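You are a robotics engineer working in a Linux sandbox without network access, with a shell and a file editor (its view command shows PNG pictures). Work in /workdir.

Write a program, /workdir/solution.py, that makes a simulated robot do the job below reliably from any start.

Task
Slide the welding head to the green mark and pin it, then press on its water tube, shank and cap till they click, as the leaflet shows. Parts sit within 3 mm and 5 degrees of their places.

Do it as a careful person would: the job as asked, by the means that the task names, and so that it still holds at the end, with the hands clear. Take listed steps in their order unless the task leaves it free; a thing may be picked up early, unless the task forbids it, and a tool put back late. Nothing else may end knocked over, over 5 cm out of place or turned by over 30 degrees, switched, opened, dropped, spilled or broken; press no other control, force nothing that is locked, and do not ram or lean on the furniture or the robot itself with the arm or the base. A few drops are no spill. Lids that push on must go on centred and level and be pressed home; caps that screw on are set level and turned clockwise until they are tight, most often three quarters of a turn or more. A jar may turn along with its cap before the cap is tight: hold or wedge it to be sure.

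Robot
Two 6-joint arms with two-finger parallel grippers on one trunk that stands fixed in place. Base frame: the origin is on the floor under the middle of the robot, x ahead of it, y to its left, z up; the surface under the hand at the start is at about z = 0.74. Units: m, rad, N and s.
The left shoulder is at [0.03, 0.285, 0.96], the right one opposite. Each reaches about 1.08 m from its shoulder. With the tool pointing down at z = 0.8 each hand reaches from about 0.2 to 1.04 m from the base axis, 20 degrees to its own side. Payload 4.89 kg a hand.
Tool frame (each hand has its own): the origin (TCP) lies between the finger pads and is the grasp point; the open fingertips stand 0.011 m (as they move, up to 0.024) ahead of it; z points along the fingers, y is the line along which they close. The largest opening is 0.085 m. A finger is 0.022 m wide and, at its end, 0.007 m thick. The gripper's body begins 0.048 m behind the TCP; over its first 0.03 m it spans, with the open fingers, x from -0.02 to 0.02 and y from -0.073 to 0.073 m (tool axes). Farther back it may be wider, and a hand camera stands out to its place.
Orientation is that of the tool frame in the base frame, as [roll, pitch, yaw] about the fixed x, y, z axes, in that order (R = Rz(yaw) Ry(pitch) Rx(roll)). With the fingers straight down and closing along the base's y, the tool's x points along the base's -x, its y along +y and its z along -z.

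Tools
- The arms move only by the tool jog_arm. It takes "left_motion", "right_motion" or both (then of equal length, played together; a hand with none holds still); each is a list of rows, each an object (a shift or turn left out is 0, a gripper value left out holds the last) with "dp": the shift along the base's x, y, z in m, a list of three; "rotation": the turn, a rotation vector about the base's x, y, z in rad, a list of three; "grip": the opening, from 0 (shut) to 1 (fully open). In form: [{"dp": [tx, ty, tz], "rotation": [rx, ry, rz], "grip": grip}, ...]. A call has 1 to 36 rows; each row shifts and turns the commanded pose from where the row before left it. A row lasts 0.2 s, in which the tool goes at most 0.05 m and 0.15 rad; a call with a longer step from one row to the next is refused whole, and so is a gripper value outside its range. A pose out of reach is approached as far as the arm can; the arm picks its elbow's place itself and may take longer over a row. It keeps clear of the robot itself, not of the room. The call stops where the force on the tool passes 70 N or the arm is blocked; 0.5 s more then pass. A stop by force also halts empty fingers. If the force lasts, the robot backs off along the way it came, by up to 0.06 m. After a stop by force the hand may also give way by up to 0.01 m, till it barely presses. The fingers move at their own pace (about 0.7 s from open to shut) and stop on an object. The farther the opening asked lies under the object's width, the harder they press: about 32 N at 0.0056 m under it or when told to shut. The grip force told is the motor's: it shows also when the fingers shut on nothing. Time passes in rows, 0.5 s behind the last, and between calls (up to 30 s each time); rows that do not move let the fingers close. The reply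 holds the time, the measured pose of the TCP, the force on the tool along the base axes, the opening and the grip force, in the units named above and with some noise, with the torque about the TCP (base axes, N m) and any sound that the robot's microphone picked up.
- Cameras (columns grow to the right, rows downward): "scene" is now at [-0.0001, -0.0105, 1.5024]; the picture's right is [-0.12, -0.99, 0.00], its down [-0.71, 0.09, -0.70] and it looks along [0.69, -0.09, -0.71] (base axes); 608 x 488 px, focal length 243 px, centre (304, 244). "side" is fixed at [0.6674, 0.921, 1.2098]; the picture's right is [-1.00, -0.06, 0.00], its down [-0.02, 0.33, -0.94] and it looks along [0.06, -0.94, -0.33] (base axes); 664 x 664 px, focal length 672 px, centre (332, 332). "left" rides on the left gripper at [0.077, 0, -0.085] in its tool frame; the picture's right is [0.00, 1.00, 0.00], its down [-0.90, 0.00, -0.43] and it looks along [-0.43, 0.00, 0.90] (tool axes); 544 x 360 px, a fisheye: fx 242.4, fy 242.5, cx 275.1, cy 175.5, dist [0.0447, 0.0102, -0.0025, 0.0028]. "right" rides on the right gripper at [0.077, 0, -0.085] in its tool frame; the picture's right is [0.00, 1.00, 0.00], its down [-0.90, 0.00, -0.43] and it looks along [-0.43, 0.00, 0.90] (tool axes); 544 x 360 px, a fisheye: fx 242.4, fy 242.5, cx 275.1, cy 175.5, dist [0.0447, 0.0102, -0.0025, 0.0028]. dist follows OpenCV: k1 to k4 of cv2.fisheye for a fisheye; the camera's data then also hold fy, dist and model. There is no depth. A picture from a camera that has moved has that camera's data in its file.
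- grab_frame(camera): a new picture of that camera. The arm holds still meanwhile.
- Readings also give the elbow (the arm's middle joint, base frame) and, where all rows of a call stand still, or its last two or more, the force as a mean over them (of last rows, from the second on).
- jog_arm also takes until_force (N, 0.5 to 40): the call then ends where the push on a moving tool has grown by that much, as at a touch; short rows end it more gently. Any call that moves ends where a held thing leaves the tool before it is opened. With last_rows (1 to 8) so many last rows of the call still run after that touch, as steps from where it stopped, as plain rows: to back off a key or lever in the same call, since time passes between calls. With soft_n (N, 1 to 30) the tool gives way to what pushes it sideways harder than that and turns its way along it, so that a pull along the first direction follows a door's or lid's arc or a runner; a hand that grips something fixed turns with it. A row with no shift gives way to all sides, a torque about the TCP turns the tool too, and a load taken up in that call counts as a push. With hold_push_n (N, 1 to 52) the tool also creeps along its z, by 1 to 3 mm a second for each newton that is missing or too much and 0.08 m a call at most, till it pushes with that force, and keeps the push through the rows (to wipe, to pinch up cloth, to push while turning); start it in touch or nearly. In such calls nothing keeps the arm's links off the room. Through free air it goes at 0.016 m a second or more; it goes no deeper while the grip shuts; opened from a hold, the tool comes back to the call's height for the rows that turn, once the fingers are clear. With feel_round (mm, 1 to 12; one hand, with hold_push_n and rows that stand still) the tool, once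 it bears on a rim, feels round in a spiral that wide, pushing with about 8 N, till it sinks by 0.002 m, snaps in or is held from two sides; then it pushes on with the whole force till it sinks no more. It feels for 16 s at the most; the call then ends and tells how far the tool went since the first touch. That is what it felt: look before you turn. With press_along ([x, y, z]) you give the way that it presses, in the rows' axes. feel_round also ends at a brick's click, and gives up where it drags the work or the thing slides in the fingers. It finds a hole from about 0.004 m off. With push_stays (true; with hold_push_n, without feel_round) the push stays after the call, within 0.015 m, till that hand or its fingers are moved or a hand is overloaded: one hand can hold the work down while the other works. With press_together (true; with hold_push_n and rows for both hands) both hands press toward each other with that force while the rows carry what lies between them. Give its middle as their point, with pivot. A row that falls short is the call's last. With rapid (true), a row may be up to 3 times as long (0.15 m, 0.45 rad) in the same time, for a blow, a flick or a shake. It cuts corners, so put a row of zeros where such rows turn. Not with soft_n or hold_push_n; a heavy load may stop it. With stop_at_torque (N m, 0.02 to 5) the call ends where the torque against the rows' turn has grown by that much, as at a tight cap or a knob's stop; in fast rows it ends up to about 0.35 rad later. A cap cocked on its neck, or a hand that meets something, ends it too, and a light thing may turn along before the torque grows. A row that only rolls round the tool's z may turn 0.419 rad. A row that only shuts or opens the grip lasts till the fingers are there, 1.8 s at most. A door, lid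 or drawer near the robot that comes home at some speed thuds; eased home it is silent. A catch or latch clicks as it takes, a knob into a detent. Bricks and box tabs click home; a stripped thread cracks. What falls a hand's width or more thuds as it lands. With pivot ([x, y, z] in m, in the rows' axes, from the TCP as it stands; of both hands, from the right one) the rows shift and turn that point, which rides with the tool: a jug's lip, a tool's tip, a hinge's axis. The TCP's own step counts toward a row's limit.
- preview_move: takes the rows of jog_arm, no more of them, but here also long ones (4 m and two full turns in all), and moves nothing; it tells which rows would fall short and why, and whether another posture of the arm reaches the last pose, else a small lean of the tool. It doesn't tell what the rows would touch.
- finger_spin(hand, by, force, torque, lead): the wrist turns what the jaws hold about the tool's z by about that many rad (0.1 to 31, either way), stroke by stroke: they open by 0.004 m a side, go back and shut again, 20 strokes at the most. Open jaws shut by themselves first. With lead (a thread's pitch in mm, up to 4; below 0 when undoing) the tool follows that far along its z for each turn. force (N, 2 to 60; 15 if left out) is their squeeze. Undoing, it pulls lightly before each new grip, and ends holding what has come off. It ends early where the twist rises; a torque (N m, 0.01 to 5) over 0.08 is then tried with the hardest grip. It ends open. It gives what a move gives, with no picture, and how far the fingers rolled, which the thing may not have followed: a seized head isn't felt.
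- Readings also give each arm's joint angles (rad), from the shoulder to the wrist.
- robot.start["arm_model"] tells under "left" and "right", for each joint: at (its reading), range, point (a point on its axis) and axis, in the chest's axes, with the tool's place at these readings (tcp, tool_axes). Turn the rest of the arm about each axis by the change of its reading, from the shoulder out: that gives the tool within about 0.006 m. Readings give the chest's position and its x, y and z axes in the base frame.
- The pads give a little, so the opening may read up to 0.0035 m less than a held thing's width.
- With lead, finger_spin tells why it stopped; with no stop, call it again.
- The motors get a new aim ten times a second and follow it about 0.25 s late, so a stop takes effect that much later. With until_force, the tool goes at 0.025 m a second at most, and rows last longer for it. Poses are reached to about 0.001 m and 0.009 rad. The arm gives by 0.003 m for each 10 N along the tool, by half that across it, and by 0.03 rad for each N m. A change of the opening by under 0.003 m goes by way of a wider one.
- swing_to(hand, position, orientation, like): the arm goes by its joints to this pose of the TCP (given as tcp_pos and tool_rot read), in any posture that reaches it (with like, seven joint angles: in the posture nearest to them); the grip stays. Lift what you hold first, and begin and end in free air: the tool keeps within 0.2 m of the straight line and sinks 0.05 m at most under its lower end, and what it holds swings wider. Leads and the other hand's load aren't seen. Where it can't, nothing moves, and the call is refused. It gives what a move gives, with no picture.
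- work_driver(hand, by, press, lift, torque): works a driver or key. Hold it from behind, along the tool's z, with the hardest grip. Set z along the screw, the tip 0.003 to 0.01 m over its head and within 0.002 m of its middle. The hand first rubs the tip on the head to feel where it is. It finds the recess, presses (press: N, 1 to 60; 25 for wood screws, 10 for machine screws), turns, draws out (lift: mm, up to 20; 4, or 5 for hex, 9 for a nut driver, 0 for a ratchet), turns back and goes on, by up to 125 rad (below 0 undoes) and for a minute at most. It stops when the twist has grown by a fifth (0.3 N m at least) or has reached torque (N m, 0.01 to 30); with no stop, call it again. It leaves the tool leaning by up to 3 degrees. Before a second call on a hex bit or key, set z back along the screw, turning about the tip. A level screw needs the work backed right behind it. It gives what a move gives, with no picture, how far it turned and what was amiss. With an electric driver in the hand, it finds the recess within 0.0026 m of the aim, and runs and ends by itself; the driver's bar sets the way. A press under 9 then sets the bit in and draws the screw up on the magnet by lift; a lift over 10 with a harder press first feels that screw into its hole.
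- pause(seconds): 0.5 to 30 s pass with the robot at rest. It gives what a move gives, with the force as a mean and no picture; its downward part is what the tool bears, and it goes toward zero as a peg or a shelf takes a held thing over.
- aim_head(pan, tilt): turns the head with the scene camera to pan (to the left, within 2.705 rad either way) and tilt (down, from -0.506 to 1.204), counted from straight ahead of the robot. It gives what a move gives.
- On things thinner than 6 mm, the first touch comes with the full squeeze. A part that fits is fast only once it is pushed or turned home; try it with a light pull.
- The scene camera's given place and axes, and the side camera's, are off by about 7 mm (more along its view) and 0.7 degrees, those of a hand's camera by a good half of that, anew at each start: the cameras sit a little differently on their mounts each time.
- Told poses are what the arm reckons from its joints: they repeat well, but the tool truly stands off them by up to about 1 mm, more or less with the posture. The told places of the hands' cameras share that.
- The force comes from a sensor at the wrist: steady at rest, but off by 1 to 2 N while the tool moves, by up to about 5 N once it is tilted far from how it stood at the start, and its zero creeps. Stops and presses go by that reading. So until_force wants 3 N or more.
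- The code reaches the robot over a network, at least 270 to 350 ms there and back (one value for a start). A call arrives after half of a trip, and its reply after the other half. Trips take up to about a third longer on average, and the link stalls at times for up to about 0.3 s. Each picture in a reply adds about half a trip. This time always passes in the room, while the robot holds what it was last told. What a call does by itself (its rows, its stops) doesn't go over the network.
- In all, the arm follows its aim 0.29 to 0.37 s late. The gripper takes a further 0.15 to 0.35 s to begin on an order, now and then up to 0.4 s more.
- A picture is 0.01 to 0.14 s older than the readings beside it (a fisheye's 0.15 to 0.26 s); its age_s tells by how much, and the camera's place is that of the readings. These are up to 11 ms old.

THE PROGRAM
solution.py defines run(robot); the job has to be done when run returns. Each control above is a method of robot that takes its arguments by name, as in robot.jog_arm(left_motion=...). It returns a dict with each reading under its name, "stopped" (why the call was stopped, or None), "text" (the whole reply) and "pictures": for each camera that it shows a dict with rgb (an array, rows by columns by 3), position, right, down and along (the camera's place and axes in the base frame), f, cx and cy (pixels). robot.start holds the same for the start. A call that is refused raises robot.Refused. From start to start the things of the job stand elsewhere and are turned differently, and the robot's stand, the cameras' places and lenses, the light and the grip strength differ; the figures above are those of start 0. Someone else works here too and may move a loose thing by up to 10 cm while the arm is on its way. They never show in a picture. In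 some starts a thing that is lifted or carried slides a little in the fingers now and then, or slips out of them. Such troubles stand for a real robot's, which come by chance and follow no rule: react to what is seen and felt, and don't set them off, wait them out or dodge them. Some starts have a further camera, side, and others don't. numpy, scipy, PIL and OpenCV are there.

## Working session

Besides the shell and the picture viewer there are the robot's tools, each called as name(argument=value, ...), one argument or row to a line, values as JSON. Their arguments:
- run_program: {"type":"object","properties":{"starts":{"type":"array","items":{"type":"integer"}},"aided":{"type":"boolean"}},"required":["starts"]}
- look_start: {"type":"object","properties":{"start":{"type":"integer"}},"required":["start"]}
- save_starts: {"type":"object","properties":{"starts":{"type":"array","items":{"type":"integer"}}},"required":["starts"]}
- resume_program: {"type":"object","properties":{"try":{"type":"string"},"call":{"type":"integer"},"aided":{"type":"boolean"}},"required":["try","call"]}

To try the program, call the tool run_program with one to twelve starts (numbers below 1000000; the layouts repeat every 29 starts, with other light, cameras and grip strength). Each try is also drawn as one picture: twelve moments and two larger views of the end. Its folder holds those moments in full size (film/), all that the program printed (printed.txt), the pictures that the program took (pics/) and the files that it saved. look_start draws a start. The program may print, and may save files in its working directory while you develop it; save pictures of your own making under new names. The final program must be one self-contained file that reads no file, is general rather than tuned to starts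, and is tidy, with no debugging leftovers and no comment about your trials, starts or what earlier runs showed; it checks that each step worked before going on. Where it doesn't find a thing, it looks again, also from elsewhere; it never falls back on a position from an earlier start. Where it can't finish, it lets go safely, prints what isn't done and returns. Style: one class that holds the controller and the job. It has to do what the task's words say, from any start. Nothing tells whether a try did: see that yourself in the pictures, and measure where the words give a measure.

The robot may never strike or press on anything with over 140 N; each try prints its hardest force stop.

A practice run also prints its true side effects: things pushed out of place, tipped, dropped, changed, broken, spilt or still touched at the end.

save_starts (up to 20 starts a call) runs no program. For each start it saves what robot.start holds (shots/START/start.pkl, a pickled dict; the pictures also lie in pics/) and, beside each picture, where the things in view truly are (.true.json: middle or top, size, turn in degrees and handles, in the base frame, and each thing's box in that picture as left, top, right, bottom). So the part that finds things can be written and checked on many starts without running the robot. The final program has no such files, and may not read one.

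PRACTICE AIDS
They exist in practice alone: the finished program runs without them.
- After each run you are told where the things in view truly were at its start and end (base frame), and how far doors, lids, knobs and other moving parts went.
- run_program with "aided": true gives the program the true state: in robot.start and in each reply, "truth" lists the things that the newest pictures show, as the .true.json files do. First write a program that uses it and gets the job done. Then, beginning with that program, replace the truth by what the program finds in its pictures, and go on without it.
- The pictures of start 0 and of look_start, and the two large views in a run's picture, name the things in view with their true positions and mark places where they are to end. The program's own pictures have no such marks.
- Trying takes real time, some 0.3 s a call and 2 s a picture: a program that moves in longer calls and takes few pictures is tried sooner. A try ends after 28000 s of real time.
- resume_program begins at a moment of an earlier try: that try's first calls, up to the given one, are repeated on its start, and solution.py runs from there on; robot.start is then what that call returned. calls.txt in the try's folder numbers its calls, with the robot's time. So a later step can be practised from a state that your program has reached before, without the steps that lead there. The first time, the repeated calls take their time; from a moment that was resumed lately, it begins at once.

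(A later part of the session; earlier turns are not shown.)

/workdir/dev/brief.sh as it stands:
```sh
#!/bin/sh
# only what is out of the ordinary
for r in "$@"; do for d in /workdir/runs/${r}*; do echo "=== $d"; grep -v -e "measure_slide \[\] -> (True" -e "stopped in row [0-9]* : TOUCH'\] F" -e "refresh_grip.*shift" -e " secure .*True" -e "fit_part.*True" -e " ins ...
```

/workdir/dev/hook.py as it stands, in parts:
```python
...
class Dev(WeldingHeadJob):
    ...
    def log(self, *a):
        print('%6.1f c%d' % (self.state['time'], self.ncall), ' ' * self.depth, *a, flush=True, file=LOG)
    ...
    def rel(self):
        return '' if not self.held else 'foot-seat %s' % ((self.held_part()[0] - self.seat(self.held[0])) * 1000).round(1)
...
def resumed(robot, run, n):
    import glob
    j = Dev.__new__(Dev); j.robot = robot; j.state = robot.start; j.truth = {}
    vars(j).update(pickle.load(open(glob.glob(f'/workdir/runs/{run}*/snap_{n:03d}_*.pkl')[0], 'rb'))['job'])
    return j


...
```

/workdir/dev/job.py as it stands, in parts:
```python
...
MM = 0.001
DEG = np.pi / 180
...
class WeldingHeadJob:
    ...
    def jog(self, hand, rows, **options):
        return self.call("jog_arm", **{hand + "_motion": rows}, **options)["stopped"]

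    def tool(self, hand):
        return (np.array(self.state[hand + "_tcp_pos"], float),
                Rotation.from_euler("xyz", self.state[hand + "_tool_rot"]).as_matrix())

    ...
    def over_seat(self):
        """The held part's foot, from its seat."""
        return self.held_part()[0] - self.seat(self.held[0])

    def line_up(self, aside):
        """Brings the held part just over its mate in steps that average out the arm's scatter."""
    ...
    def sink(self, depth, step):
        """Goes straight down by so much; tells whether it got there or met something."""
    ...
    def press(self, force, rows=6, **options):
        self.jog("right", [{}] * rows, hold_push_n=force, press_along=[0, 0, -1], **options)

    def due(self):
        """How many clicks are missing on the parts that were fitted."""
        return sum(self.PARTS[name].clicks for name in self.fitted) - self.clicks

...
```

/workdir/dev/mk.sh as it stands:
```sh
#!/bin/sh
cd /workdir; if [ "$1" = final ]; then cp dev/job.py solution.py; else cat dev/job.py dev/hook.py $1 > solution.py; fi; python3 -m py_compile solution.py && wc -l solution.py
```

```bash
cd /workdir; W=220 dev/brief.sh 022
```

```text
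=== /workdir/runs/022_start13
 30.3 c14 survey [] -> pin [ 0.551 -0.007 0.766] t0 err [-0. -0.5 0.7] t0 | tube [ 0.838 -0.213 0.78 ] t0 err [-0.2 -1. 0. ] t0 | shank [ 0.582 -0.275 0.788] t0 err [-0.4 -0.7 0.5] t0 | cap [ 0.723 -0.211 0.75 ] t0 err [
 63.1 c27 slide_head [] -> 0.0508 (pic 10)
 69.5 c31 plan_grip ['pin'] -> fit head 40 lean 20 h 39 open 43 w 23 cost 0.4 (pic 12)
 89.1 c40 check_in_hand [] -> (T, ([18.1456, 0.6592, 60.8983]), (19.5), 'true-believed [0.7 0.6 0.2] tilt 1 / 0.3') (pic 15)
 110.0 c51 push_home [] -> (True, 'foot-seat [-0.3 -0.2 0.7]') (pic 15)
 117.4 c56 seen_on_seat ['pin'] -> (([0.7428, 0.0042, 0.7528]), ([0., 0., 1.])) (pic 16)
 125.4 c61 plan_grip ['tube'] -> fit head 15 lean 20 h 38 open 26 w 6 cost 0.1 (pic 18)
 144.8 c70 check_in_hand [] -> (T, ([19.1216, -0.8983, 59.7691]), (20.2), 'true-believed [-0.3 0.7 0.6] tilt 0 / 0.3') (pic 21)
 164.1 c80 push_home [] -> (True, 'foot-seat [-0.7 -0.3 -0.2]') (pic 21)
 172.5 c85 seen_on_seat ['tube'] -> (([0.7653, 0.0489, 0.7999]), ([0., 0., 1.])) (pic 22)
 179.8 c89 plan_grip ['shank'] -> fit head 16 lean 20 h 38 open 44 w 24 cost 0.0 (pic 24)
 199.8 c98 check_in_hand [] -> (T, ([18.1129, -0.7801, 60.3193]), (19.9), 'true-believed [-0.2 0.5 0.4] tilt 0 / 0.2') (pic 27)
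 223.3 c108 push_home [] -> (True, 'foot-seat [ 0.9 -0.2 -0.6]') (pic 27)
 232.4 c113 seen_on_seat ['shank'] -> (([0.765 , 0.0492, 0.8021]), ([0., 0., 1.])) (pic 28)
 239.8 c117 plan_grip ['cap'] -> fit head 18 lean 20 h 4.5 open 36 w 16 cost 0.0 (pic 30)
 260.8 c127 check_in_hand [] -> (T, ([ 6.8474, -0.969 , 28.5816]), (20.1), 'true-believed [ 0.5 0.4 -0.2] tilt 0 / 0.1') (pic 33)
 277.4 c137 push_home [] -> (True, 'foot-seat [ 0. -0.3 0.3]') (pic 33)
 286.2 c142 seen_on_seat ['cap'] -> (([0.7648, 0.0492, 0.8894]), ([0., 0., 1.])) (pic 34)
=== /workdir/runs/022_start14
 30.8 c14 survey [] -> pin [ 0.763 -0.194 0.766] t0 err [ 0.9 -0.3 0.6] t0 | tube [ 0.589 -0.183 0.78 ] t1 err [ 0.7 -0.2 0.2] t0 | shank [ 0.887 -0.11 0.788] t0 err [1.2 0.7 0.3] t0 | cap [ 0.791 -0.058 0.75 ] t0 err [1
 82.0 c41 slide_head [] -> 0.0505 (pic 15)
 89.2 c45 plan_grip ['pin'] -> fit head 18 lean 20 h 39 open 43 w 23 cost 0.4 (pic 17)
 109.8 c54 check_in_hand [] -> (T, ([18.1689, -0.4818, 60.1749]), (19.3), 'true-believed [-1.7 -0.8 0.4] tilt 1 / 0.1') (pic 20)
 131.9 c65 push_home [] -> (True, 'foot-seat [0.8 0.3 0.6]') (pic 20)
 141.0 c70 seen_on_seat ['pin'] -> (([0.6443, 0.0049, 0.7527]), ([0., 0., 1.])) (pic 21)
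 149.6 c75 plan_grip ['tube'] -> fit head 24 lean 20 h 38 open 26 w 6 cost 0.3 (pic 23)
 168.4 c84 check_in_hand [] -> (T, ([22.4344, 0.4976, 68.977 ]), (20.3), 'true-believed [-0.2 0.5 -0.4] tilt 1 / 0.7') (pic 26)
 188.4 c94 push_home [] -> (True, 'foot-seat [-0.2 -0.3 0.3]') (pic 26)
 197.1 c99 seen_on_seat ['tube'] -> (([0.6659, 0.0497, 0.7989]), ([0., 0., 1.])) (pic 27)
 204.4 c103 plan_grip ['shank'] -> fit head 20 lean 20 h 38 open 44 w 24 cost 0.0 (pic 29)
 224.0 c111 . {} ['heard: thud', 'stopped in row 13 : the held thing left the tool'] F [2.5, -0.3, -2.2] w 0.0 foot-seat [ 143.5 -137.4 83.3]
 224.0 c111 travel [] -> FAILED [ 0.6629 -0.0453 0.9504 0.0022 0.3483] at [ 0.8064 -0.0888 0.9477 0.2325 0.348 ] (pic 31)
 224.0 c111 aim_part [] -> (False, '', ([13., 20.])) (pic 31)
 224.0 c111 fit_part ['shank'] -> no (pic 31)
 239.1 c119 plan_grip ['shank'] -> fit head 119 lean -22 h 38 open 44 w 24 cost 1.8 (pic 35)
 265.1 c129 measure_slide [] -> (False, [4], ([0.6659, 0.0492, 0.7399, 0.0022]), (0.0005)) (pic 38)
 265.1 c129 check_in_hand [] -> (T, ([43.781 , -0.2823, 36.1814]), (71.0), 'true-believed [-1.7 0.5 -0.9] tilt 1 / 1.5') (pic 38)
 290.5 c140 push_home [] -> (True, 'foot-seat [ 1.4 -0.7 0.8]') (pic 38)
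 299.8 c145 seen_on_seat ['shank'] -> (([0.6659, 0.0497, 0.8016]), ([0., 0., 1.])) (pic 39)
 311.1 c151 plan_grip ['cap'] -> fit head 26 lean 20 h 4.5 open 36 w 16 cost 0.0 (pic 41)
 332.2 c161 check_in_hand [] -> (T, ([ 7.185 , -0.0783, 28.03 ]), (19.8), 'true-believed [-1.7 0.7 0.4] tilt 0 / 0.2') (pic 44)
 349.8 c171 push_home [] -> (True, 'foot-seat [ 0.7 -0.2 -0. ]') (pic 44)
 359.0 c176 seen_on_seat ['cap'] -> (([0.6662, 0.0497, 0.8895]), ([0., 0., 1.])) (pic 45)
=== /workdir/runs/022_start15
 30.1 c14 survey [] -> pin [ 0.822 -0.177 0.774] t0 err [0.1 1.7 0.9] t0 | tube [ 0.737 -0.299 0.78 ] t1 err [0.9 2. 0.2] t0 | shank [ 0.909 -0.163 0.789] t0 err [0.4 1.8 0.6] t0 | cap [ 0.573 -0.198 0.75 ] t0 err [ 0.4 
 63.8 c27 slide_head [] -> 0.051 (pic 10)
 71.0 c31 plan_grip ['pin'] -> fit head 18 lean 20 h 39 open 43 w 23 cost 0.4 (pic 12)
 90.7 c40 check_in_hand [] -> (T, ([16.7557, 0.4303, 59.2882]), (19.4), 'true-believed [ 0. -1.8 0.6] tilt 1 / 0.3') (pic 15)
 111.5 c51 . {'hold_push_n': 8, 'feel_round': 4} ['the right tool went since the first touch: [0.0004, 0.0001, -0.0072]', 'stopped in row 5 : it sank and bears again, or is held from two sides'] F [0.4, -0.4, 2.2] w 0.02
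 115.3 c53 push_home [] -> (True, 'foot-seat [0.7 0.5 1.4]') (pic 15)
 123.2 c58 seen_on_seat ['pin'] -> (([ 0.7427, -0.0942, 0.7524]), ([0., 0., 1.])) (pic 16)
 131.5 c63 plan_grip ['tube'] -> fit head 10 lean 20 h 38 open 26 w 6 cost 0.2 (pic 18)
 150.1 c72 check_in_hand [] -> (T, ([19.4444, 1.4661, 59.5701]), (20.3), 'true-believed [-0.4 -2.1 -0. ] tilt 1 / 1.3') (pic 21)
 169.9 c82 push_home [] -> (True, 'foot-seat [ 0.1 -0.5 -0.3]') (pic 21)
 178.0 c87 seen_on_seat ['tube'] -> (([ 0.7646, -0.0485, 0.7996]), ([0., 0., 1.])) (pic 22)
 187.3 c92 plan_grip ['shank'] -> fit head 17 lean 20 h 38 open 44 w 24 cost 0.0 (pic 24)
 205.6 c101 check_in_hand [] -> (T, ([19.0422, 1.1368, 59.3348]), (19.7), 'true-believed [-0.4 -1.2 0.5] tilt 1 / 0.1') (pic 27)
 229.5 c111 push_home [] -> (True, 'foot-seat [ 1. -0.2 0. ]') (pic 27)
 238.0 c116 seen_on_seat ['shank'] -> (([ 0.7647, -0.0489, 0.8019]), ([0., 0., 1.])) (pic 28)
 245.5 c120 plan_grip ['cap'] -> fit head 23 lean 20 h 4.5 open 36 w 16 cost 0.0 (pic 30)
 266.8 c130 check_in_hand [] -> (T, ([ 7.2597, 1.121 , 29.6879]), (20.1), 'true-believed [-0.6 -1.3 0.2] tilt 1 / 0.3') (pic 33)
 284.2 c140 push_home [] -> (True, 'foot-seat [ 0.8 -0.3 0.1]') (pic 33)
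 292.9 c145 seen_on_seat ['cap'] -> (([ 0.7647, -0.0488, 0.889 ]), ([0., 0., 1.])) (pic 34)
=== /workdir/runs/022_start17
 30.2 c14 survey [] -> pin [ 0.379 -0.028 0.766] t0 err [0.7 0.4 0.6] t0 | tube [ 0.642 -0.226 0.78 ] t0 err [ 1.1 0.4 -0.2] t0 | shank [ 0.429 -0.015 0.788] t0 err [-0. 0.6 0.2] t0 | cap [ 0.711 -0.094 0.75 ] t0 err [ 1
 63.0 c27 slide_head [] -> 0.0504 (pic 10)
 69.3 c31 plan_grip ['pin'] -> fit head 51 lean 20 h 39 open 43 w 23 cost 0.4 (pic 12)
 89.5 c40 check_in_hand [] -> (T, ([18.5912, 0.8748, 60.3778]), (19.8), 'true-believed [-0.4 -1.4 -0.1] tilt 0 / 0.8') (pic 15)
 109.0 c50 push_home [] -> (True, 'foot-seat [0.5 0. 0.7]') (pic 15)
 117.5 c55 seen_on_seat ['pin'] -> (([0.5434, 0.0064, 0.7527]), ([0., 0., 1.])) (pic 16)
 125.5 c60 plan_grip ['tube'] -> fit head 19 lean 20 h 38 open 26 w 6 cost 0.2 (pic 18)
 144.7 c69 check_in_hand [] -> (T, ([18.751 , 1.0057, 59.8657]), (20.0), 'true-believed [-0.2 -1.2 0.5] tilt 0 / 0.4') (pic 21)
 164.7 c79 push_home [] -> (True, 'foot-seat [-0.1 -0.4 -0.2]') (pic 21)
 173.3 c84 seen_on_seat ['tube'] -> (([0.5654, 0.0511, 0.7991]), ([0., 0., 1.])) (pic 22)
 179.9 c88 plan_grip ['shank'] -> fit head 48 lean 20 h 38 open 44 w 24 cost 0.0 (pic 24)
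 198.6 c97 check_in_hand [] -> (T, ([19.2828, 0.6333, 59.6589]), (20.5), 'true-believed [-2.2 -0.2 0.3] tilt 1 / 0.2') (pic 27)
 216.2 c104 . {'until_force': 4} ['heard: pop'] F [0.5, -1.1, -1.5] w 0.0241 foot-seat [-0.3 -0.3 5.1]
 247.8 c120 . {'until_force': 4} ['heard: pop'] F [-0.4, 0.9, -2.1] w 0.0241 foot-seat [-0.2 0.1 7.2]
 247.8 c120 reseat_tube [] -> None (pic 27)
 254.9 c123 push_home [] -> (True, 'foot-seat [ 0.7 -0.4 -0.6]') (pic 27)
 263.6 c128 seen_on_seat ['shank'] -> (([0.5652, 0.051 , 0.8017]), ([0., 0., 1.])) (pic 28)
 282.3 c134 press_top ['shank'] -> -0.000130601383888318 (pic 28)
 297.4 c139 press_top ['shank'] -> -0.00023060138388830698 (pic 28)
 312.6 c144 press_top ['shank'] -> -0.000130601383888318 (pic 28)
 312.6 c144 fit_part ['shank'] -> no (pic 28)
 312.6 c144 plan_grip ['shank'] -> fit head 23 lean 20 h 38 open 44 w 24 cost 0.2 (pic 28)
 325.4 c149 . {} ['heard: pop'] F [-0.3, 0.3, -2.6] w 0.0235 foot-seat [-0.5 0. 24.1]
 329.2 c151 check_in_hand [] -> (T, ([17.6357, 0.8078, 60.7537]), (18.1), 'true-believed [-1.3 -1. 0.6] tilt 2 / 1.8') (pic 29)
 378.0 c174 reseat_tube [] -> None (pic 29)
 384.8 c177 push_home [] -> (True, 'foot-seat [ 0.8 0.1 -0.4]') (pic 29)
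 393.4 c182 seen_on_seat ['shank'] -> (([0.5653, 0.0514, 0.8018]), ([0., 0., 1.])) (pic 30)
 400.6 c186 plan_grip ['cap'] -> fit head 27 lean 20 h 4.5 open 36 w 16 cost 0.0 (pic 32)
 420.5 c195 . {} ['stopped in row 8 : the held thing left the tool'] F [-0.1, 0.0, 0.0] w 0.0 foot-seat [ 146.2 -145.5 8.5]
 420.5 c195 travel [] -> FAILED [ 0.5624 -0.0436 0.9485 0.0014 0.35 ] at [ 0.7089 -0.0955 0.927 0.4671 0.347 ] (pic 34)
 420.5 c195 aim_part [] -> (False, '', ([27., 20.])) (pic 34)
 420.5 c195 fit_part ['cap'] -> no (pic 34)
 434.9 c203 plan_grip ['cap'] -> fit head 137 lean -39 h 4.5 open 36 w 16 cost 1.0 (pic 38)
 460.5 c213 check_in_hand [] -> (T, ([ 4.5111, 1.4045, 26.9298]), (50.1), 'true-believed [ 0.3 -1.3 -0.2] tilt 1 / 0.2') (pic 41)
 478.0 c223 push_home [] -> (True, 'foot-seat [-0.6 0.3 -0.1]') (pic 41)
 486.8 c228 seen_on_seat ['cap'] -> (([0.5653, 0.0514, 0.8898]), ([0., 0., 1.])) (pic 42)
=== /workdir/runs/022_start2
 30.4 c14 survey [] -> pin [ 0.719 -0.305 0.765] t0 err [-0.4 -0.5 0.2] t0 | tube [ 0.642 -0.196 0.78 ] t1 err [-0.6 -1.1 -0.1] t0 | shank [ 0.947 -0.049 0.788] t0 err [-0.6 -0.4 0.1] t0 | cap [ 0.862 -0.207 0.75 ] t0 er
 65.6 c29 slide_head [] -> 0.0505 (pic 11)
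 72.9 c33 plan_grip ['pin'] -> fit head 10 lean 20 h 39 open 43 w 23 cost 0.4 (pic 13)
 93.6 c42 check_in_hand [] -> (T, ([17.8087, 0.0883, 60.6964]), (19.5), 'true-believed [-0.8 -0.7 0.7] tilt 2 / 0.7') (pic 16)
 114.5 c53 push_home [] -> (True, 'foot-seat [ 0.5 -0.1 0.4]') (pic 16)
 122.3 c58 seen_on_seat ['pin'] -> (([0.7425, 0.0044, 0.7523]), ([0., 0., 1.])) (pic 17)
 130.2 c63 plan_grip ['tube'] -> fit head 21 lean 20 h 38 open 26 w 6 cost 0.2 (pic 19)
 148.6 c72 check_in_hand [] -> (T, ([18.8264, -1.2536, 59.7749]), (20.3), 'true-believed [0.8 1.3 0.9] tilt 0 / 0.3') (pic 22)
 168.1 c82 push_home [] -> (True, 'foot-seat [-0.5 -0.6 0.3]') (pic 22)
 177.2 c87 seen_on_seat ['tube'] -> (([0.7646, 0.0495, 0.7988]), ([0., 0., 1.])) (pic 23)
 185.9 c92 plan_grip ['shank'] -> fit head 23 lean 20 h 38 open 44 w 24 cost 0.0 (pic 25)
 205.2 c101 check_in_hand [] -> (T, ([18.1733, -0.3755, 59.8494]), (19.6), 'true-believed [-0.1 1.1 1. ] tilt 1 / 0.8') (pic 28)
 254.5 c125 reseat_tube [] -> None (pic 28)
 260.7 c128 push_home [] -> (True, 'foot-seat [ 1.2 -0.1 -0.5]') (pic 28)
 269.2 c133 seen_on_seat ['shank'] -> (([0.7642, 0.0496, 0.8015]), ([0., 0., 1.])) (pic 29)
 276.8 c137 plan_grip ['cap'] -> fit head 15 lean 20 h 4.5 open 36 w 16 cost 0.0 (pic 31)
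 298.0 c147 check_in_hand [] -> (T, ([ 7.5114, -0.7363, 28.6619]), (20.0), 'true-believed [-0.5 1.1 0.3] tilt 0 / 0.5') (pic 34)
 315.0 c157 push_home [] -> (True, 'foot-seat [ 1. -0.3 -0.3]') (pic 34)
 323.8 c162 seen_on_seat ['cap'] -> (([0.7641, 0.0494, 0.8896]), ([0., 0., 1.])) (pic 35)
=== /workdir/runs/022_start23
 30.6 c14 survey [] -> pin [ 0.895 -0.139 0.765] t0 err [-0.2 0.4 -0.2] t0 | tube [ 0.642 -0.203 0.78 ] t0 err [-0.1 -0. -0.3] t0 | shank [ 0.702 -0.322 0.751] t93 err [ 1. -0.3 -1.7] t93 | cap [ 0.583 -0.099 0.75 ] t0 e
 64.1 c29 slide_head [] -> 0.051 (pic 11)
 71.1 c33 plan_grip ['pin'] -> fit head 19 lean 20 h 39 open 43 w 23 cost 0.4 (pic 13)
 90.9 c42 check_in_hand [] -> (T, ([18.4785, 0.9804, 63.3708]), (19.1), 'true-believed [ 0.1 -1. 0.3] tilt 0 / 0.6') (pic 16)
 108.3 c51 . {'hold_push_n': 8, 'feel_round': 4} ['the right tool went since the first touch: [0.0004, 0.0, -0.0067]', 'stopped in row 5 : it sank and bears again, or is held from two sides'] F [-0.5, 1.9, 0.0] w 0.0223 
 112.1 c53 push_home [] -> (True, 'foot-seat [0. 0.5 0.7]') (pic 16)
 120.0 c58 seen_on_seat ['pin'] -> (([0.7426, 0.0046, 0.7523]), ([0., 0., 1.])) (pic 17)
 128.3 c63 plan_grip ['tube'] -> fit head 20 lean 20 h 38 open 26 w 6 cost 0.2 (pic 19)
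 148.4 c72 check_in_hand [] -> (T, ([19.508 , 0.6353, 60.227 ]), (20.7), 'true-believed [-0.5 -0.4 0.7] tilt 1 / 0.7') (pic 22)
 168.2 c82 push_home [] -> (True, 'foot-seat [ 0.4 -0.3 -0.4]') (pic 22)
 177.4 c87 seen_on_seat ['tube'] -> (([0.7644, 0.0505, 0.7992]), ([0., 0., 1.])) (pic 23)
 185.3 c91 plan_grip ['shank'] -> LIFT head -61 lean 0 h 45 open 44 w 24 cost 3.6 (pic 25)
 220.7 c105 set_down [] -> None (pic 27)
 220.7 c105 fit_part ['shank'] -> no (pic 27)
 229.5 c111 plan_grip ['shank'] -> fit head 17 lean -43 h 38 open 44 w 24 cost 0.0 (pic 29)
 253.1 c121 check_in_hand [] -> (T, ([37.4637, 0.1961, 52.3237]), (48.4), 'true-believed [ 1.5 -0.4 0.6] tilt 1 / 1.1') (pic 32)
 276.7 c131 push_home [] -> (True, 'foot-seat [-0.2 -0.2 -0.4]') (pic 32)
 285.6 c136 seen_on_seat ['shank'] -> (([0.7649, 0.0498, 0.8017]), ([0., 0., 1.])) (pic 33)
 292.8 c140 plan_grip ['cap'] -> fit head 32 lean 20 h 4.5 open 36 w 16 cost 0.0 (pic 35)
 313.7 c150 check_in_hand [] -> (T, ([ 7.3057, 0.1222, 28.5533]), (20.0), 'true-believed [-0.1 -0.6 0.9] tilt 1 / 0.6') (pic 38)
 330.6 c160 push_home [] -> (True, 'foot-seat [ 1.1 -0.5 -0.4]') (pic 38)
 339.6 c165 seen_on_seat ['cap'] -> (([0.7646, 0.0507, 0.889 ]), ([0., 0., 1.])) (pic 39)
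```

View /workdir/runs/022_start17/film.png

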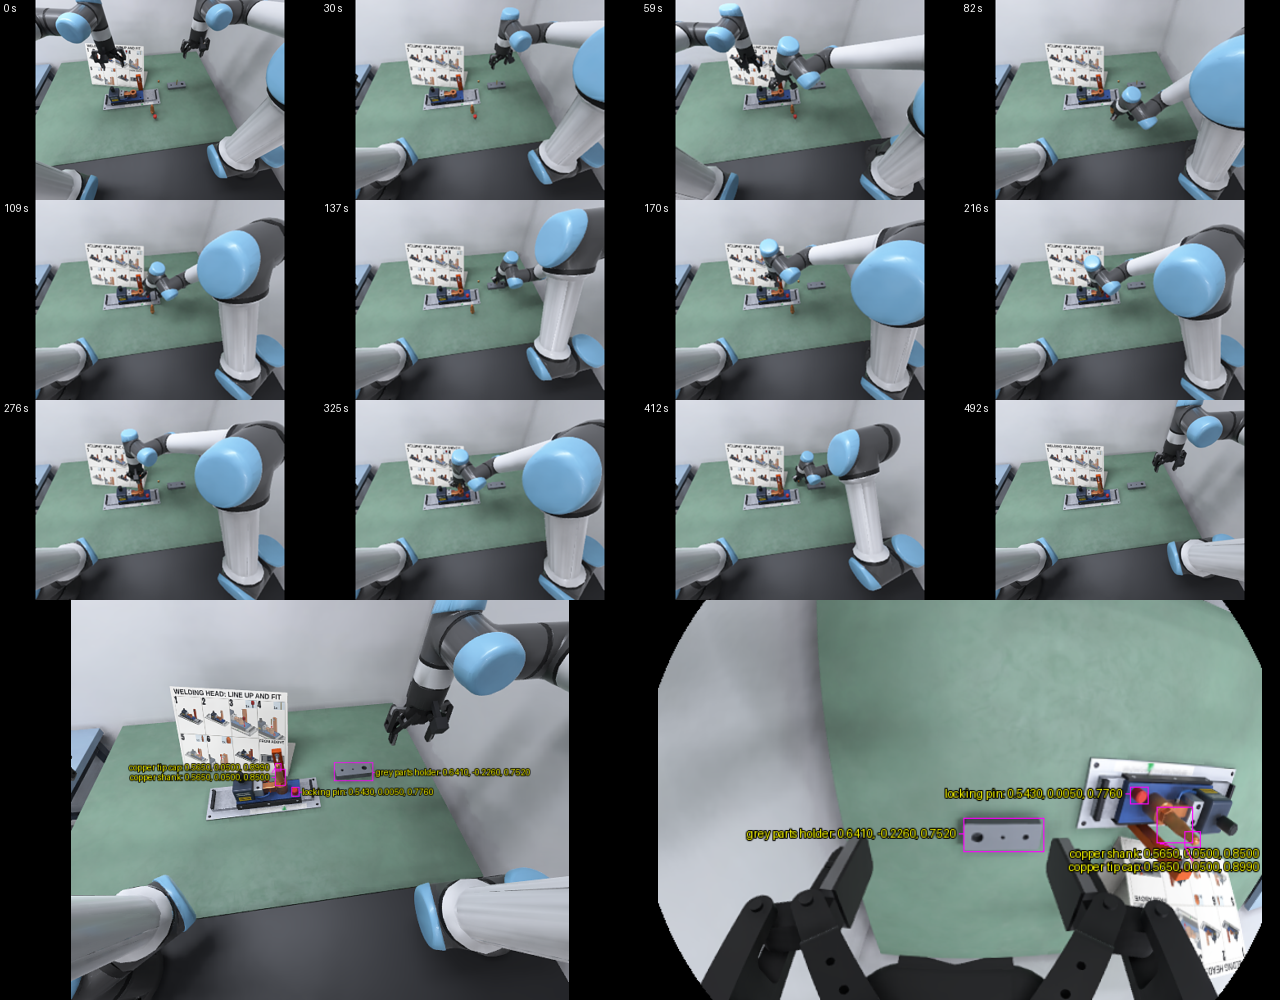

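```bash
cd /workdir; cat dev/seg.sh; dev/seg.sh 022_start2 195 262 | cut -c1-250; echo; dev/seg.sh 022_start17 195 395 | cut -c1-220
```

```text
#!/bin/sh
# seg.sh run from to
awk -v a=$2 -v b=$3 '$1>=a && $1<=b' /workdir/runs/$1/log.txt | sed -e 's/np.float64//g; s/array//g; s/np.True_/T/; s/, cpu [0-9.]*//; s/  */ /g; s/the right tool went since the first touch/went/; s/stopped in row [0-9]* : //; s/it sank and bears again, or is held from two sides/SANK/; s/ holder \[.*\]//; s/brass water //; s/locking //; s/copper tip //; s/copper //; s/until_force/uf/; s/hold_push_n/push/' | grep -v -e "measure_slide \[\] -> (True" -e "fit_in_hand" | cut -c1-${W:-190}
 201.3 c99 pick ['shank'] -> (True, 0.024, 30.8, ([18.3988, 0. , 59.2619])) (pic 27)
 205.2 c101 pic 28 true-believed [-0.2 0.7 0.6] tilt 1 / 0.3
 205.2 c101 check_in_hand [] -> (T, ([18.1733, -0.3755, 59.8494]), (19.6), 'true-believed [-0.1 1.1 1. ] tilt 1 / 0.8') (pic 28)
 209.2 c102 aim_part [] -> (True, 'foot-seat [ 0.9 0.5 86.4]', ([-0., 20.])) (pic 28)
 221.6 c108 . {'uf': 4} ['heard: pop', 'TOUCH'] F [0.5, 1.3, -2.3] w 0.024 foot-seat [ 0.3 -0.3 17.3]
 235.9 c116 . {'uf': 4} ['heard: snap', 'TOUCH'] F [0.4, 0.9, -1.3] w 0.024 foot-seat [ 0.2 5.6 65.6]
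 237.6 c117 . {'uf': 4} ['TOUCH'] F [-0.2, 0.8, -1.5] w 0.024 foot-seat [ 0.6 5.6 65.6]
 239.7 c118 . {'push': 7} [] F [0.5, 0.8, 4.2] w 0.024 foot-seat [ 0.5 5.7 65.5]
 254.5 c125 reseat_tube [] -> None (pic 28)
 257.0 c126 . {'uf': 4} ['TOUCH'] F [0.9, 1.3, -0.7] w 0.024 foot-seat [ 0.2 -0.3 0.9]
 258.6 c127 . {'uf': 4} ['TOUCH'] F [0.9, 1.1, -0.3] w 0.024 foot-seat [ 0.2 -0.2 0.8]
 260.7 c128 . {'push': 12} ['heard: snap'] F [1.2, 0.1, 10.0] w 0.024 foot-seat [ 1.2 -0.1 -0.5]
 260.7 c128 push_home [] -> (True, 'foot-seat [ 1.2 -0.1 -0.5]') (pic 28)

 198.6 c97 pic 27 true-believed [-2.5 0.4 -0.7] tilt 1 / 0.3
 198.6 c97 check_in_hand [] -> (T, ([19.2828, 0.6333, 59.6589]), (20.5), 'true-believed [-2.2 -0.2 0.3] tilt 1 / 0.2') (pic 27)
 202.7 c98 aim_part [] -> (True, 'foot-seat [-0.1 0.2 85.3]', ([ 0., 20.])) (pic 27)
 216.2 c104 . {'uf': 4} ['heard: pop'] F [0.5, -1.1, -1.5] w 0.0241 foot-seat [-0.3 -0.3 5.1]
 228.7 c111 . {'uf': 4} ['heard: snap', 'TOUCH'] F [-0.6, 0.5, -1.9] w 0.0241 foot-seat [-0.1 5.7 65.2]
 230.4 c112 . {'uf': 4} ['TOUCH'] F [-0.2, 0.1, -2.2] w 0.0241 foot-seat [-0.4 5.9 65.2]
 232.6 c113 . {'push': 7} [] F [-0.4, 0.7, 3.7] w 0.0241 foot-seat [ 0.1 6. 65.1]
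 247.8 c120 . {'uf': 4} ['heard: pop'] F [-0.4, 0.9, -2.1] w 0.0241 foot-seat [-0.2 0.1 7.2]
 247.8 c120 reseat_tube [] -> None (pic 27)
 251.0 c121 . {'uf': 4} ['heard: snap', 'TOUCH'] F [2.8, -0.1, -3.4] w 0.0235 foot-seat [ 0.5 -0.4 -0.7]
 252.7 c122 . {'uf': 4} ['TOUCH'] F [2.9, 0.0, -1.7] w 0.0235 foot-seat [ 0.7 -0.4 -0.6]
 254.9 c123 . {'push': 5} [] F [2.4, -0.1, 2.3] w 0.0235 foot-seat [ 0.7 -0.4 -0.6]
 254.9 c123 push_home [] -> (True, 'foot-seat [ 0.7 -0.4 -0.6]') (pic 27)
 263.6 c128 seen_on_seat ['shank'] -> (([0.5652, 0.051 , 0.8017]), ([0., 0., 1.])) (pic 28)
 275.7 c131 . {'uf': 4} ['TOUCH'] F [0.0, 0.1, 0.8] w 0.0 
 277.4 c132 . {'uf': 4} ['TOUCH'] F [0.0, 0.4, 0.8] w 0.0 
 279.9 c133 . {'push': 16} [] F [-3.0, -2.4, 16.6] w 0.0 
 282.3 c134 press_top ['shank'] -> -0.000130601383888318 (pic 28)
 290.9 c136 . {'uf': 4} ['TOUCH'] F [-0.1, -0.3, 0.5] w 0.0 
 292.4 c137 . {'uf': 4} ['TOUCH'] F [-0.2, -0.2, 0.8] w 0.0 
 295.0 c138 . {'push': 16} [] F [-2.0, 0.4, 16.4] w 0.0 
 297.4 c139 press_top ['shank'] -> -0.00023060138388830698 (pic 28)
 306.0 c141 . {'uf': 4} ['TOUCH'] F [-0.7, -0.2, 0.5] w 0.0 
 307.6 c142 . {'uf': 4} ['TOUCH'] F [-0.2, -0.2, 0.4] w 0.0 
 310.2 c143 . {'push': 16} [] F [-3.2, -2.3, 17.0] w 0.0 
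 312.6 c144 press_top ['shank'] -> -0.000130601383888318 (pic 28)
 312.6 c144 fit_part ['shank'] -> no (pic 28)
 312.6 c144 plan_grip ['shank'] -> fit head 23 lean 20 h 38 open 44 w 24 cost 0.2 (pic 28)
 325.4 c149 . {} ['heard: pop'] F [-0.3, 0.3, -2.6] w 0.0235 foot-seat [-0.5 0. 24.1]
 325.4 c149 pick ['shank'] -> (True, 0.0235, 21.0, ([18.9717, 0. , 59.8178])) (pic 28)
 329.2 c151 pic 29 true-believed [-1.1 -0.2 0.1] tilt 2 / 0.2
 329.2 c151 check_in_hand [] -> (T, ([17.6357, 0.8078, 60.7537]), (18.1), 'true-believed [-1.3 -1. 0.6] tilt 2 / 1.8') (pic 29)
 333.2 c152 aim_part [] -> (True, 'foot-seat [ 0.2 0.4 85.6]', ([-0., 18.])) (pic 29)
 358.9 c165 . {'uf': 4} ['heard: snap', 'TOUCH'] F [-0.1, 0.3, -1.7] w 0.0235 foot-seat [-0.1 6.7 65.5]
 360.6 c166 . {'uf': 4} ['TOUCH'] F [-0.5, -0.2, -2.4] w 0.0235 foot-seat [ 0.2 6.7 65.5]
 362.7 c167 . {'push': 7} [] F [0.0, -0.1, 4.4] w 0.0235 foot-seat [ 0.4 7. 65.4]
 378.0 c174 reseat_tube [] -> None (pic 29)
 380.9 c175 . {'uf': 4} ['TOUCH'] F [0.1, 0.1, -1.5] w 0.0235 foot-seat [0.4 0. 0.5]
 382.6 c176 . {'uf': 4} ['TOUCH'] F [-0.1, 0.1, -1.4] w 0.0235 foot-seat [0.5 0.2 0.5]
 384.8 c177 . {'push': 12} ['heard: snap'] F [0.0, -1.8, 10.1] w 0.0235 foot-seat [ 0.8 0.1 -0.4]
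 384.8 c177 push_home [] -> (True, 'foot-seat [ 0.8 0.1 -0.4]') (pic 29)
 393.4 c182 seen_on_seat ['shank'] -> (([0.5653, 0.0514, 0.8018]), ([0., 0., 1.])) (pic 30)
 393.4 c182 fit_part ['shank'] -> True (pic 30)
```

```bash
cd /workdir; cat > dev/stat1.py <<'E'
import re,glob,sys,numpy as np
rows={}
for d in sorted(glob.glob('/workdir/runs/0[12]*')):
    try: L=open(d+'/log.txt').read().split('\n')
    except: continue
    if int(d.split('/')[-1][:3])<int(sys.argv[1]): continue
    name=None; slide=None
    for l in L:
        m=re.search(r"plan_grip \['(\w+)'\] -> (\w+) head (-?\d+) lean (-?\d+) h ([\d.]+)",l)
        if m: name=m.group(1); g=m.groups()[1:]
        m=re.search(r"measure_slide.*array\(\[ *([-\d.]+) *, *([-\d.]+) *,",l)
        if m: slide=np.array([float(m.group(1)),float(m.group(2))])
        m=re.search(r"pic \d+ true-believed \[ *([-\d.]+) +([-\d.]+) +([-\d.]+) *\]",l)
        if m: pre=np.array([float(x) for x in m.groups()])
        m=re.search(r"check_in_hand.*true-believed \[ *([-\d.]+) +([-\d.]+) +([-\d.]+) *\]",l)
        if m and slide is not None:
            tb=np.array([float(x) for x in m.groups()])
            ts=np.array([round((slide[0]-0.065)*10)/10+0.065, round(slide[1]*20)/20])
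            se=(slide-ts)*1000
            rows.setdefault(name,[]).append((d.split('/')[-1],g,(pre[:2]+se).round(1),(tb[:2]+se).round(1)))
for n,r in rows.items():
    print(n)
    for x in r: print('  ',*x)
    a=np.array([x[3] for x in r]); b=np.array([x[2] for x in r]); print(' pre',b.mean(0).round(2),b.std(0).round(2),' post',a.mean(0).round(2),a.std(0).round(2))
E
python3 dev/stat1.py 17; dev/seg.sh 022_start17 173 199 | cut -c1-330; W=400 dev/seg.sh 022_start17 173 199 | grep inspect
```

```text
 173.3 c84 seen_on_seat ['tube'] -> (([0.5654, 0.0511, 0.7991]), ([0., 0., 1.])) (pic 22)
 173.3 c84 fit_part ['tube'] -> True (pic 22)
 179.9 c88 inspect ['shank'] -> (True, 'shank [ 0.429 -0.015 0.789] t0 err [0.3 0.6 0.5] t0 | cap [ 0.711 -0.094 0.75 ] t0 err [1.1 0.9 0.1] t0') (pic 24)
 179.9 c88 plan_grip ['shank'] -> fit head 48 lean 20 h 38 open 44 w 24 cost 0.0 (pic 24)
 194.8 c95 pick ['shank'] -> (True, 0.0241, 20.9, ([18.2436, -0. , 58.9676])) (pic 26)
 198.6 c97 pic 27 true-believed [-2.5 0.4 -0.7] tilt 1 / 0.3
 198.6 c97 check_in_hand [] -> (T, ([19.2828, 0.6333, 59.6589]), (20.5), 'true-believed [-2.2 -0.2 0.3] tilt 1 / 0.2') (pic 27)
 179.9 c88 inspect ['shank'] -> (True, 'shank [ 0.429 -0.015 0.789] t0 err [0.3 0.6 0.5] t0 | cap [ 0.711 -0.094 0.75 ] t0 err [1.1 0.9 0.1] t0') (pic 24)Traceback (most recent call last):
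  File "/workdir/dev/stat1.py", line 20, in <module>
    rows.setdefault(name,[]).append((d.split('/')[-1],g,(pre[:2]+se).round(1),(tb[:2]+se).round(1)))
                                                      ^
NameError: name 'g' is not defined
```

```bash
cd /workdir; sed -i "s/name=None; slide=None/name=None; slide=None; g=None/; s/m=re.search(r\"plan_grip .*$/m=re.search(r\"plan_grip \\\\['(\\\\w+)'\\\\] -> (.*?) \\\\(pic\",l)/" dev/stat1.py; sed -n 8,11p dev/stat1.py; python3 dev/stat1.py 17 | cut -c1-150
```

```text
    for l in L:
        m=re.search(r"plan_grip \['(\w+)'\] -> (.*?) \(pic",l)
        if m: name=m.group(1); g=m.groups()[1:]
        m=re.search(r"measure_slide.*array\(\[ *([-\d.]+) *, *([-\d.]+) *,",l)
pin
   019_start16 ('head -108 lean -40 h 39 open 43 cost 1.7',) [-1.5  1.2] [-0.8  0.3]
   019_start23 ('head 19 lean 20 h 39 open 43 cost 0.4',) [-0.2  0.6] [ 0. -0.]
   019_start24 ('head 72 lean 20 h 39 open 43 cost 0.8',) [ 0.3 -0.1] [-0.4 -0. ]
   019_start4 ('head 28 lean 10 h 39 open 43 cost 1.0',) [-0.5  0.3] [-0.4 -0.6]
   019_start7 ('head 18 lean 20 h 39 open 43 cost 0.4',) [-49.7  -0.5] [-50.9  -0. ]
   019_start8 ('head 24 lean 20 h 39 open 43 cost 0.4',) [-50.    1.2] [-49.3  -0.2]
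   020_start10 ('head 26 lean 20 h 39 open 43 cost 0.4',) [ 0.4 -1.5] [-0.1 -1. ]
   020_start11 ('head 15 lean 20 h 39 open 43 cost 0.4',) [-50.1   0.6] [-50.7   0.1]
   020_start12 ('head 18 lean 20 h 39 open 43 cost 0.4',) [-49.8  -0.4] [-49.9  -0.8]
   020_start5 ('head 49 lean 20 h 39 open 43 cost 0.7',) [ 0.1 -0.6] [ 0.1 -1.2]
   020_start6 ('head 27 lean 20 h 39 open 43 cost 0.4',) [-0.3 -0. ] [ 0.1 -0.5]
   020_start9 ('head 13 lean 20 h 39 open 43 cost 0.4',) [ 0.  -0.2] [ 0.  -0.6]
   022_start13 ('fit head 40 lean 20 h 39 open 43 w 23 cost 0.4',) [0.3 0.3] [ 0.6 -0.3]
   022_start14 ('fit head 18 lean 20 h 39 open 43 w 23 cost 0.4',) [ 0.2 -1.4] [-0.5 -1.4]
   022_start15 ('fit head 18 lean 20 h 39 open 43 w 23 cost 0.4',) [-0.2  0.2] [-0.5 -0.6]
   022_start17 ('fit head 51 lean 20 h 39 open 43 w 23 cost 0.4',) [-0.4  0.5] [ 0.  -0.4]
   022_start2 ('fit head 10 lean 20 h 39 open 43 w 23 cost 0.4',) [-1.1 -1.3] [-1.2 -1.5]
   022_start23 ('fit head 19 lean 20 h 39 open 43 w 23 cost 0.4',) [-0.6  0.4] [-0.4 -0.8]
 pre [-11.28  -0.04] [20.65  0.78]  post [-11.35  -0.53] [20.77  0.51]
tube
   019_start16 ('head 18 lean 20 h 38 open 26 cost 0.3',) [ 0.  -0.2] [ 0.3 -0.3]
   019_start23 ('head 20 lean 20 h 38 open 26 cost 0.2',) [-0.6 -0.2] [-0.2 -0.4]
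   019_start24 ('head 26 lean 20 h 38 open 26 cost 0.2',) [-0.1 -0.3] [-0.2 -0. ]
   019_start4 ('head 16 lean 20 h 38 open 26 cost 0.1',) [-0.8 -0.1] [-0.3 -0.3]
   019_start7 ('head 20 lean 20 h 38 open 26 cost 0.1',) [-48.3  -0.7] [-48.5  -0.1]
   019_start8 ('head 25 lean 20 h 38 open 26 cost 0.2',) [-49.8   0.8] [-49.7  -0.3]
   020_start10 ('head -137 lean -39 h 54 open 26 cost 2.2',) [ 3.6 -0.3] [ 3.5 -0.1]
   020_start11 ('head -126 lean -38 h 46 open 26 cost 1.7',) [48.8  0.5] [48.9 -0.3]
   020_start11 ('head 6 lean 20 h 46 open 26 cost 0.6',) [-52.3   0.7] [-51.5   0.1]
   020_start12 ('head 15 lean 20 h 38 open 26 cost 0.2',) [-47.9  -0. ] [-48.3  -0.7]
   020_start5 ('head -147 lean -32 h 46 open 26 cost 3.1',) [-1.  -1.5] [-0.8 -0.4]
   020_start6 ('head -110 lean -29 h 38 open 13 cost 4.8',) [2.3 0.8] [ 2.1 -0. ]
   020_start6 ('head -2 lean 20 h 38 open 26 cost 0.6',) [0.8 0.6] [0.3 0.1]
   020_start6 ('head -2 lean 20 h 38 open 26 cost 0.6',) [ 0.6 -0.2] [ 0.3 -0.5]
   020_start6 ('head -2 lean 20 h 38 open 26 cost 0.6',) [0.2 0.1] [ 0.1 -0.5]
   020_start6 ('head -2 lean 20 h 38 open 26 cost 0.6',) [ 0.6 -0.8] [ 0.4 -1. ]
   020_start6 ('head -2 lean 20 h 38 open 26 cost 0.6',) [ 0.7 -0.1] [ 0.5 -0.8]
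   020_start6 ('head -2 lean 20 h 38 open 26 cost 0.6',) [0.8 0.6] [0.6 0.1]
   020_start6 ('head 8 lean 20 h 46 open 26 cost 0.7',) [-0.4 -0. ] [-0.3 -0.3]
   020_start9 ('head 157 lean -29 h 46 open 13 cost 7.8',) [-2.3 -0.8] [-2.1  0.5]
   022_start13 ('fit head 15 lean 20 h 38 open 26 w 6 cost 0.1',) [-0.1 -1.3] [ 0.  -0.4]
   022_start14 ('fit head 24 lean 20 h 38 open 26 w 6 cost 0.3',) [0.3 0.2] [ 0.7 -0.3]
   022_start15 ('fit head 10 lean 20 h 38 open 26 w 6 cost 0.2',) [-1.5  0.4] [-0.8 -1. ]
   022_start17 ('fit head 19 lean 20 h 38 open 26 w 6 cost 0.2',) [-0.1  0.4] [ 0.2 -0.6]
   022_start2 ('fit head 21 lean 20 h 38 open 26 w 6 cost 0.2',) [ 0.3 -1.2] [0.4 0.1]
   022_start23 ('fit head 20 lean 20 h 38 open 26 w 6 cost 0.2',) [-1.4  0.7] [-1.1 -0. ]
 pre [-5.68 -0.07] [20.96  0.65]  post [-5.6  -0.28] [20.95  0.35]
shank
   019_start16 ('head 35 lean 20 h 38 open 44 cost 0.5',) [-0.8  0.9] [-0.5 -0.1]
   019_start23 ('head -11 lean -43 h 38 open 44 cost 0.3',) [-1.1 -0.1] [-0.9 -0.3]
   019_start24 ('head 12 lean 20 h 38 open 44 cost 0.0',) [-0.1 -0.2] [-0.1  0.1]
   019_start4 ('head 22 lean 20 h 38 open 44 cost 0.0',) [ 0.  -0.1] [ 0.  -0.3]
   019_start7 ('head 22 lean 20 h 38 open 44 cost 0.0',) [-49.5  -0.7] [-49.5  -0.4]
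   019_start8 ('head 20 lean 20 h 38 open 44 cost 0.0',) [-50.7   0.6] [-50.6  -0.5]
   020_start12 ('head 22 lean 20 h 38 open 44 cost 0.0',) [-49.6  -0.2] [-49.5  -0.5]
   022_start13 ('fit head 16 lean 20 h 38 open 44 w 24 cost 0.0',) [-0.3 -1. ] [-0.2 -0.3]
   022_start14 ('fit head 119 lean -22 h 38 open 44 w 24 cost 1.8',) [-0.4 -0.5] [-0.8 -0.3]
   022_start15 ('fit head 17 lean 20 h 38 open 44 w 24 cost 0.0',) [-0.8  1. ] [-0.7 -0.2]
   022_start17 ('fit head 48 lean 20 h 38 open 44 w 24 cost 0.0',) [-2.3  1.1] [-2.   0.5]
   022_start17 ('fit head 23 lean 20 h 38 open 44 w 24 cost 0.2',) [-0.8  0.3] [-1.  -0.5]
   022_start2 ('fit head 23 lean 20 h 38 open 44 w 24 cost 0.0',) [-1.  -0.4] [-0.9 -0. ]
   022_start23 ('fit head 17 lean -43 h 38 open 44 w 24 cost 0.0',) [ 2.6 -0.8] [ 1.4 -1. ]
 pre [-1.106e+01 -1.000e-02] [20.33  0.66]  post [-11.09  -0.27] [20.26  0.33]
cap
   019_start16 ('head 3 lean 20 h 4.5 open 36 cost 0.0',) [-0.8  1. ] [-0.6  0.2]
   019_start23 ('head -126 lean -26 h 4.5 open 28 cost 5.7',) [-1.5 -0. ] [-1.5 -0.2]
   019_start23 ('head -126 lean -26 h 4.5 open 28 cost 5.7',) [-4.1  0.2] [-4.   0.2]
   019_start23 ('head -126 lean -26 h 4.5 open 28 cost 5.7',) [-2.8  0.2] [-2.5  0.3]
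   019_start23 ('head -2 lean -47 h 4.5 open 36 cost 0.5',) [-0.5 -0.4] [-0.5 -0.7]
   019_start23 ('head -2 lean -47 h 4.5 open 36 cost 0.5',) [1.4 0.3] [ 1.2 -0.2]
   019_start23 ('head -2 lean -47 h 4.5 open 36 cost 0.5',) [ 1.4 -0.5] [ 1.2 -0.1]
   019_start24 ('head 19 lean 20 h 4.5 open 36 cost 0.0',) [-0.5 -0.1] [-0.5  0.1]
   019_start4 ('head 35 lean 20 h 4.5 open 36 cost 0.0',) [-0.4 -0.6] [-0.6 -0.6]
   019_start7 ('head 13 lean 20 h 4.5 open 36 cost 0.0',) [-49.6   0.5] [-49.7   0.8]
   019_start8 ('head 22 lean 20 h 4.5 open 36 cost 0.0',) [49.7  0.9] [49.5 -0.2]
   020_start12 ('head 35 lean 20 h 4.5 open 36 cost 0.0',) [-51.1  -0. ] [-51.   -0.5]
   022_start13 ('fit head 18 lean 20 h 4.5 open 36 w 16 cost 0.0',) [ 0.4 -1.4] [ 0.3 -0.5]
   022_start14 ('fit head 26 lean 20 h 4.5 open 36 w 16 cost 0.0',) [-0.4 -0.1] [-0.5 -0. ]
   022_start15 ('fit head 23 lean 20 h 4.5 open 36 w 16 cost 0.0',) [-1.2  0.8] [-0.9 -0.3]
   022_start17 ('fit head 137 lean -39 h 4.5 open 36 w 16 cost 1.0',) [0.8 0.7] [ 0.6 -0.7]
   022_start2 ('fit head 15 lean 20 h 4.5 open 36 w 16 cost 0.0',) [-1.5 -0.5] [-1.4  0.3]
   022_start23 ('fit head 32 lean 20 h 4.5 open 36 w 16 cost 0.0',) [-0.7 -0.3] [-0.5 -0.4]
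 pre [-3.41  0.04] [20.23  0.6 ]  post [-3.41 -0.14] [20.2   0.39]
```

```bash
cd /workdir; sed -n 98,112p runs/022_start2/calls.txt | cut -c1-200; cat dev/x2.py | head -40; ls runs/022_start2/snap_02[6-9]*
```

```text
98 199.2 s jog_arm
99 201.3 s jog_arm
100 205.2 s jog_arm
101 205.6 s grab_frame
102 209.2 s jog_arm
103 210.3 s jog_arm
104 211.4 s jog_arm
105 212.6 s jog_arm
106 213.7 s jog_arm
107 214.8 s jog_arm
108 221.6 s jog_arm
109 223.7 s jog_arm
110 227.6 s jog_arm
111 228.8 s jog_arm
112 229.9 s jog_arm


def run(robot):
    j = resumed(robot, '020_start11', 47)
    j.log = lambda *a: print(*[str(x)[:150] for x in a])
    base = j.pose()
    j.press(8, 5, feel_round=4); tell(j, 'tube')
    if j.due() >= 0: j.press(7)
    home = j.pose()
    for dx, dy in ((2.5, 0), (-2.5, 0), (0, 2.5), (-3, -2)):
        j.move(j.raised(j.pose(), 0.006), step=0.002)
        j.move(home + [dx * MM, dy * MM, 0.005, 0, 0], step=0.002)
        j.sink(0.008, 0.001)
        print('offset', dx, dy)
        j.press(8, 5, feel_round=4); tell(j, 'tube')
runs/022_start2/snap_026_right.pkl
runs/022_start2/snap_027_right.pkl
runs/022_start2/snap_028_right.pkl
runs/022_start2/snap_029_right.pkl
```

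```bash
cd /workdir; cat > dev/x3.py <<'E'


def run(robot):
    j = resumed(robot, '022_start2', 28)
    j.log = lambda *a: None
    j.held = ('shank', np.array([18.1733, -0.3755, 59.8494]) * MM, np.array([-np.sin(19.6 * DEG), 0, -np.cos(19.6 * DEG)]))
    print(j.rel(), j.due())
    for depth in (55, 22):
        for d in ((1, 0), (-1, 0), (0, 1), (0, -1)):
            d = np.array([*d, 0.0])
            j.line_up(np.zeros(3))
            j.sink(j.over_seat()[2] - depth * MM, 0.002)
            if j.due() > 0:
                print('popped on the way', j.rel())
            else:
                for k in range(1, 12):
                    j.jog('right', [{'dp': ((d * k * 0.4 * MM - j.over_seat()) * [1, 1, 0]).tolist()}])
                    if j.due() > 0: break
                print(depth, d, 'pop at', k * 0.4, j.rel())
            j.jog('right', [{'dp': (-j.over_seat() * [1, 1, 0]).tolist()}])
            j.line_up(0.006 * j.tool("right")[1][:, 1]); j.sink(0.01, 0.001); j.press(7)
            print('   due', j.due())
            if j.due() > 0: return
E
dev/mk.sh dev/x3.py
```

```text
1725 solution.py
```

resume_program(
  try="runs/022_start2",
  call=102,
  aided=true,
)

```text
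start 2: the program ran to its end; ended at 456 s after 160 calls; force stops 0; side effects: wh shank is still touched; picture: runs/023_start2/film.png
truly, at the start (base frame, m): locking pin middle [0.719, -0.305, 0.765], turned 108.0 degrees; brass water tube middle [0.643, -0.195, 0.78], turned -85.0 degrees; copper shank middle [0.948, -0.049, 0.788], turned -30.0 degrees; copper tip cap middle [0.863, -0.206, 0.75], turned -58.0 degrees; grey parts holder middle [0.643, -0.195, 0.752], turned -85.0 degrees; welding head middle [0.765, 0.174, 0.792], slid to 0.0 (shut 0.0, open 0.05)
truly, at the end (base frame, m): locking pin middle [0.743, 0.005, 0.776], turned 143.0 degrees; brass water tube middle [0.765, 0.05, 0.834], turned -109.0 degrees; copper shank middle [0.764, 0.057, 0.916], turned -54.0 degrees; copper tip cap middle [0.863, -0.206, 0.75], turned -58.0 degrees; welding head middle [0.765, 0.125, 0.792], slid to 0.0499 (shut 0.0, open 0.05); grey parts holder middle [0.643, -0.195, 0.752], turned -85.0 degrees; leaflet middle [0.959, 0.317, 0.873], turned -71.0 degrees
truly, parts that move: welding head slides from 0 (shut) to 50 (open) mm: 0 at the start, 0 to 51.1 on the way, 49.9 at the end
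foot-seat [ 0.6 -0.6 86.7] 0
55 [1. 0. 0.] pop at 2.0 foot-seat [ 2.7  0.6 54.9]
   due 0
55 [-1.  0.  0.] pop at 0.4 foot-seat [-1.9  0.1 54.5]
   due 0
55 [0. 1. 0.] pop at 0.4 foot-seat [-1.1  1.1 55. ]
   due 0
55 [ 0. -1.  0.] pop at 2.8000000000000003 foot-seat [ 1.  -3.4 54.7]
   due 0
popped on the way foot-seat [-0.3  0.4 22.1]
   due 0
22 [-1.  0.  0.] pop at 1.2000000000000002 foot-seat [-2.3 -0.5 21.1]
   due 0
22 [0. 1. 0.] pop at 1.2000000000000002 foot-seat [-0.6  2.2 21.3]
   due 0
22 [ 0. -1.  0.] pop at 2.0 foot-seat [-0.4 -2.6 20.8]
   due 0
```

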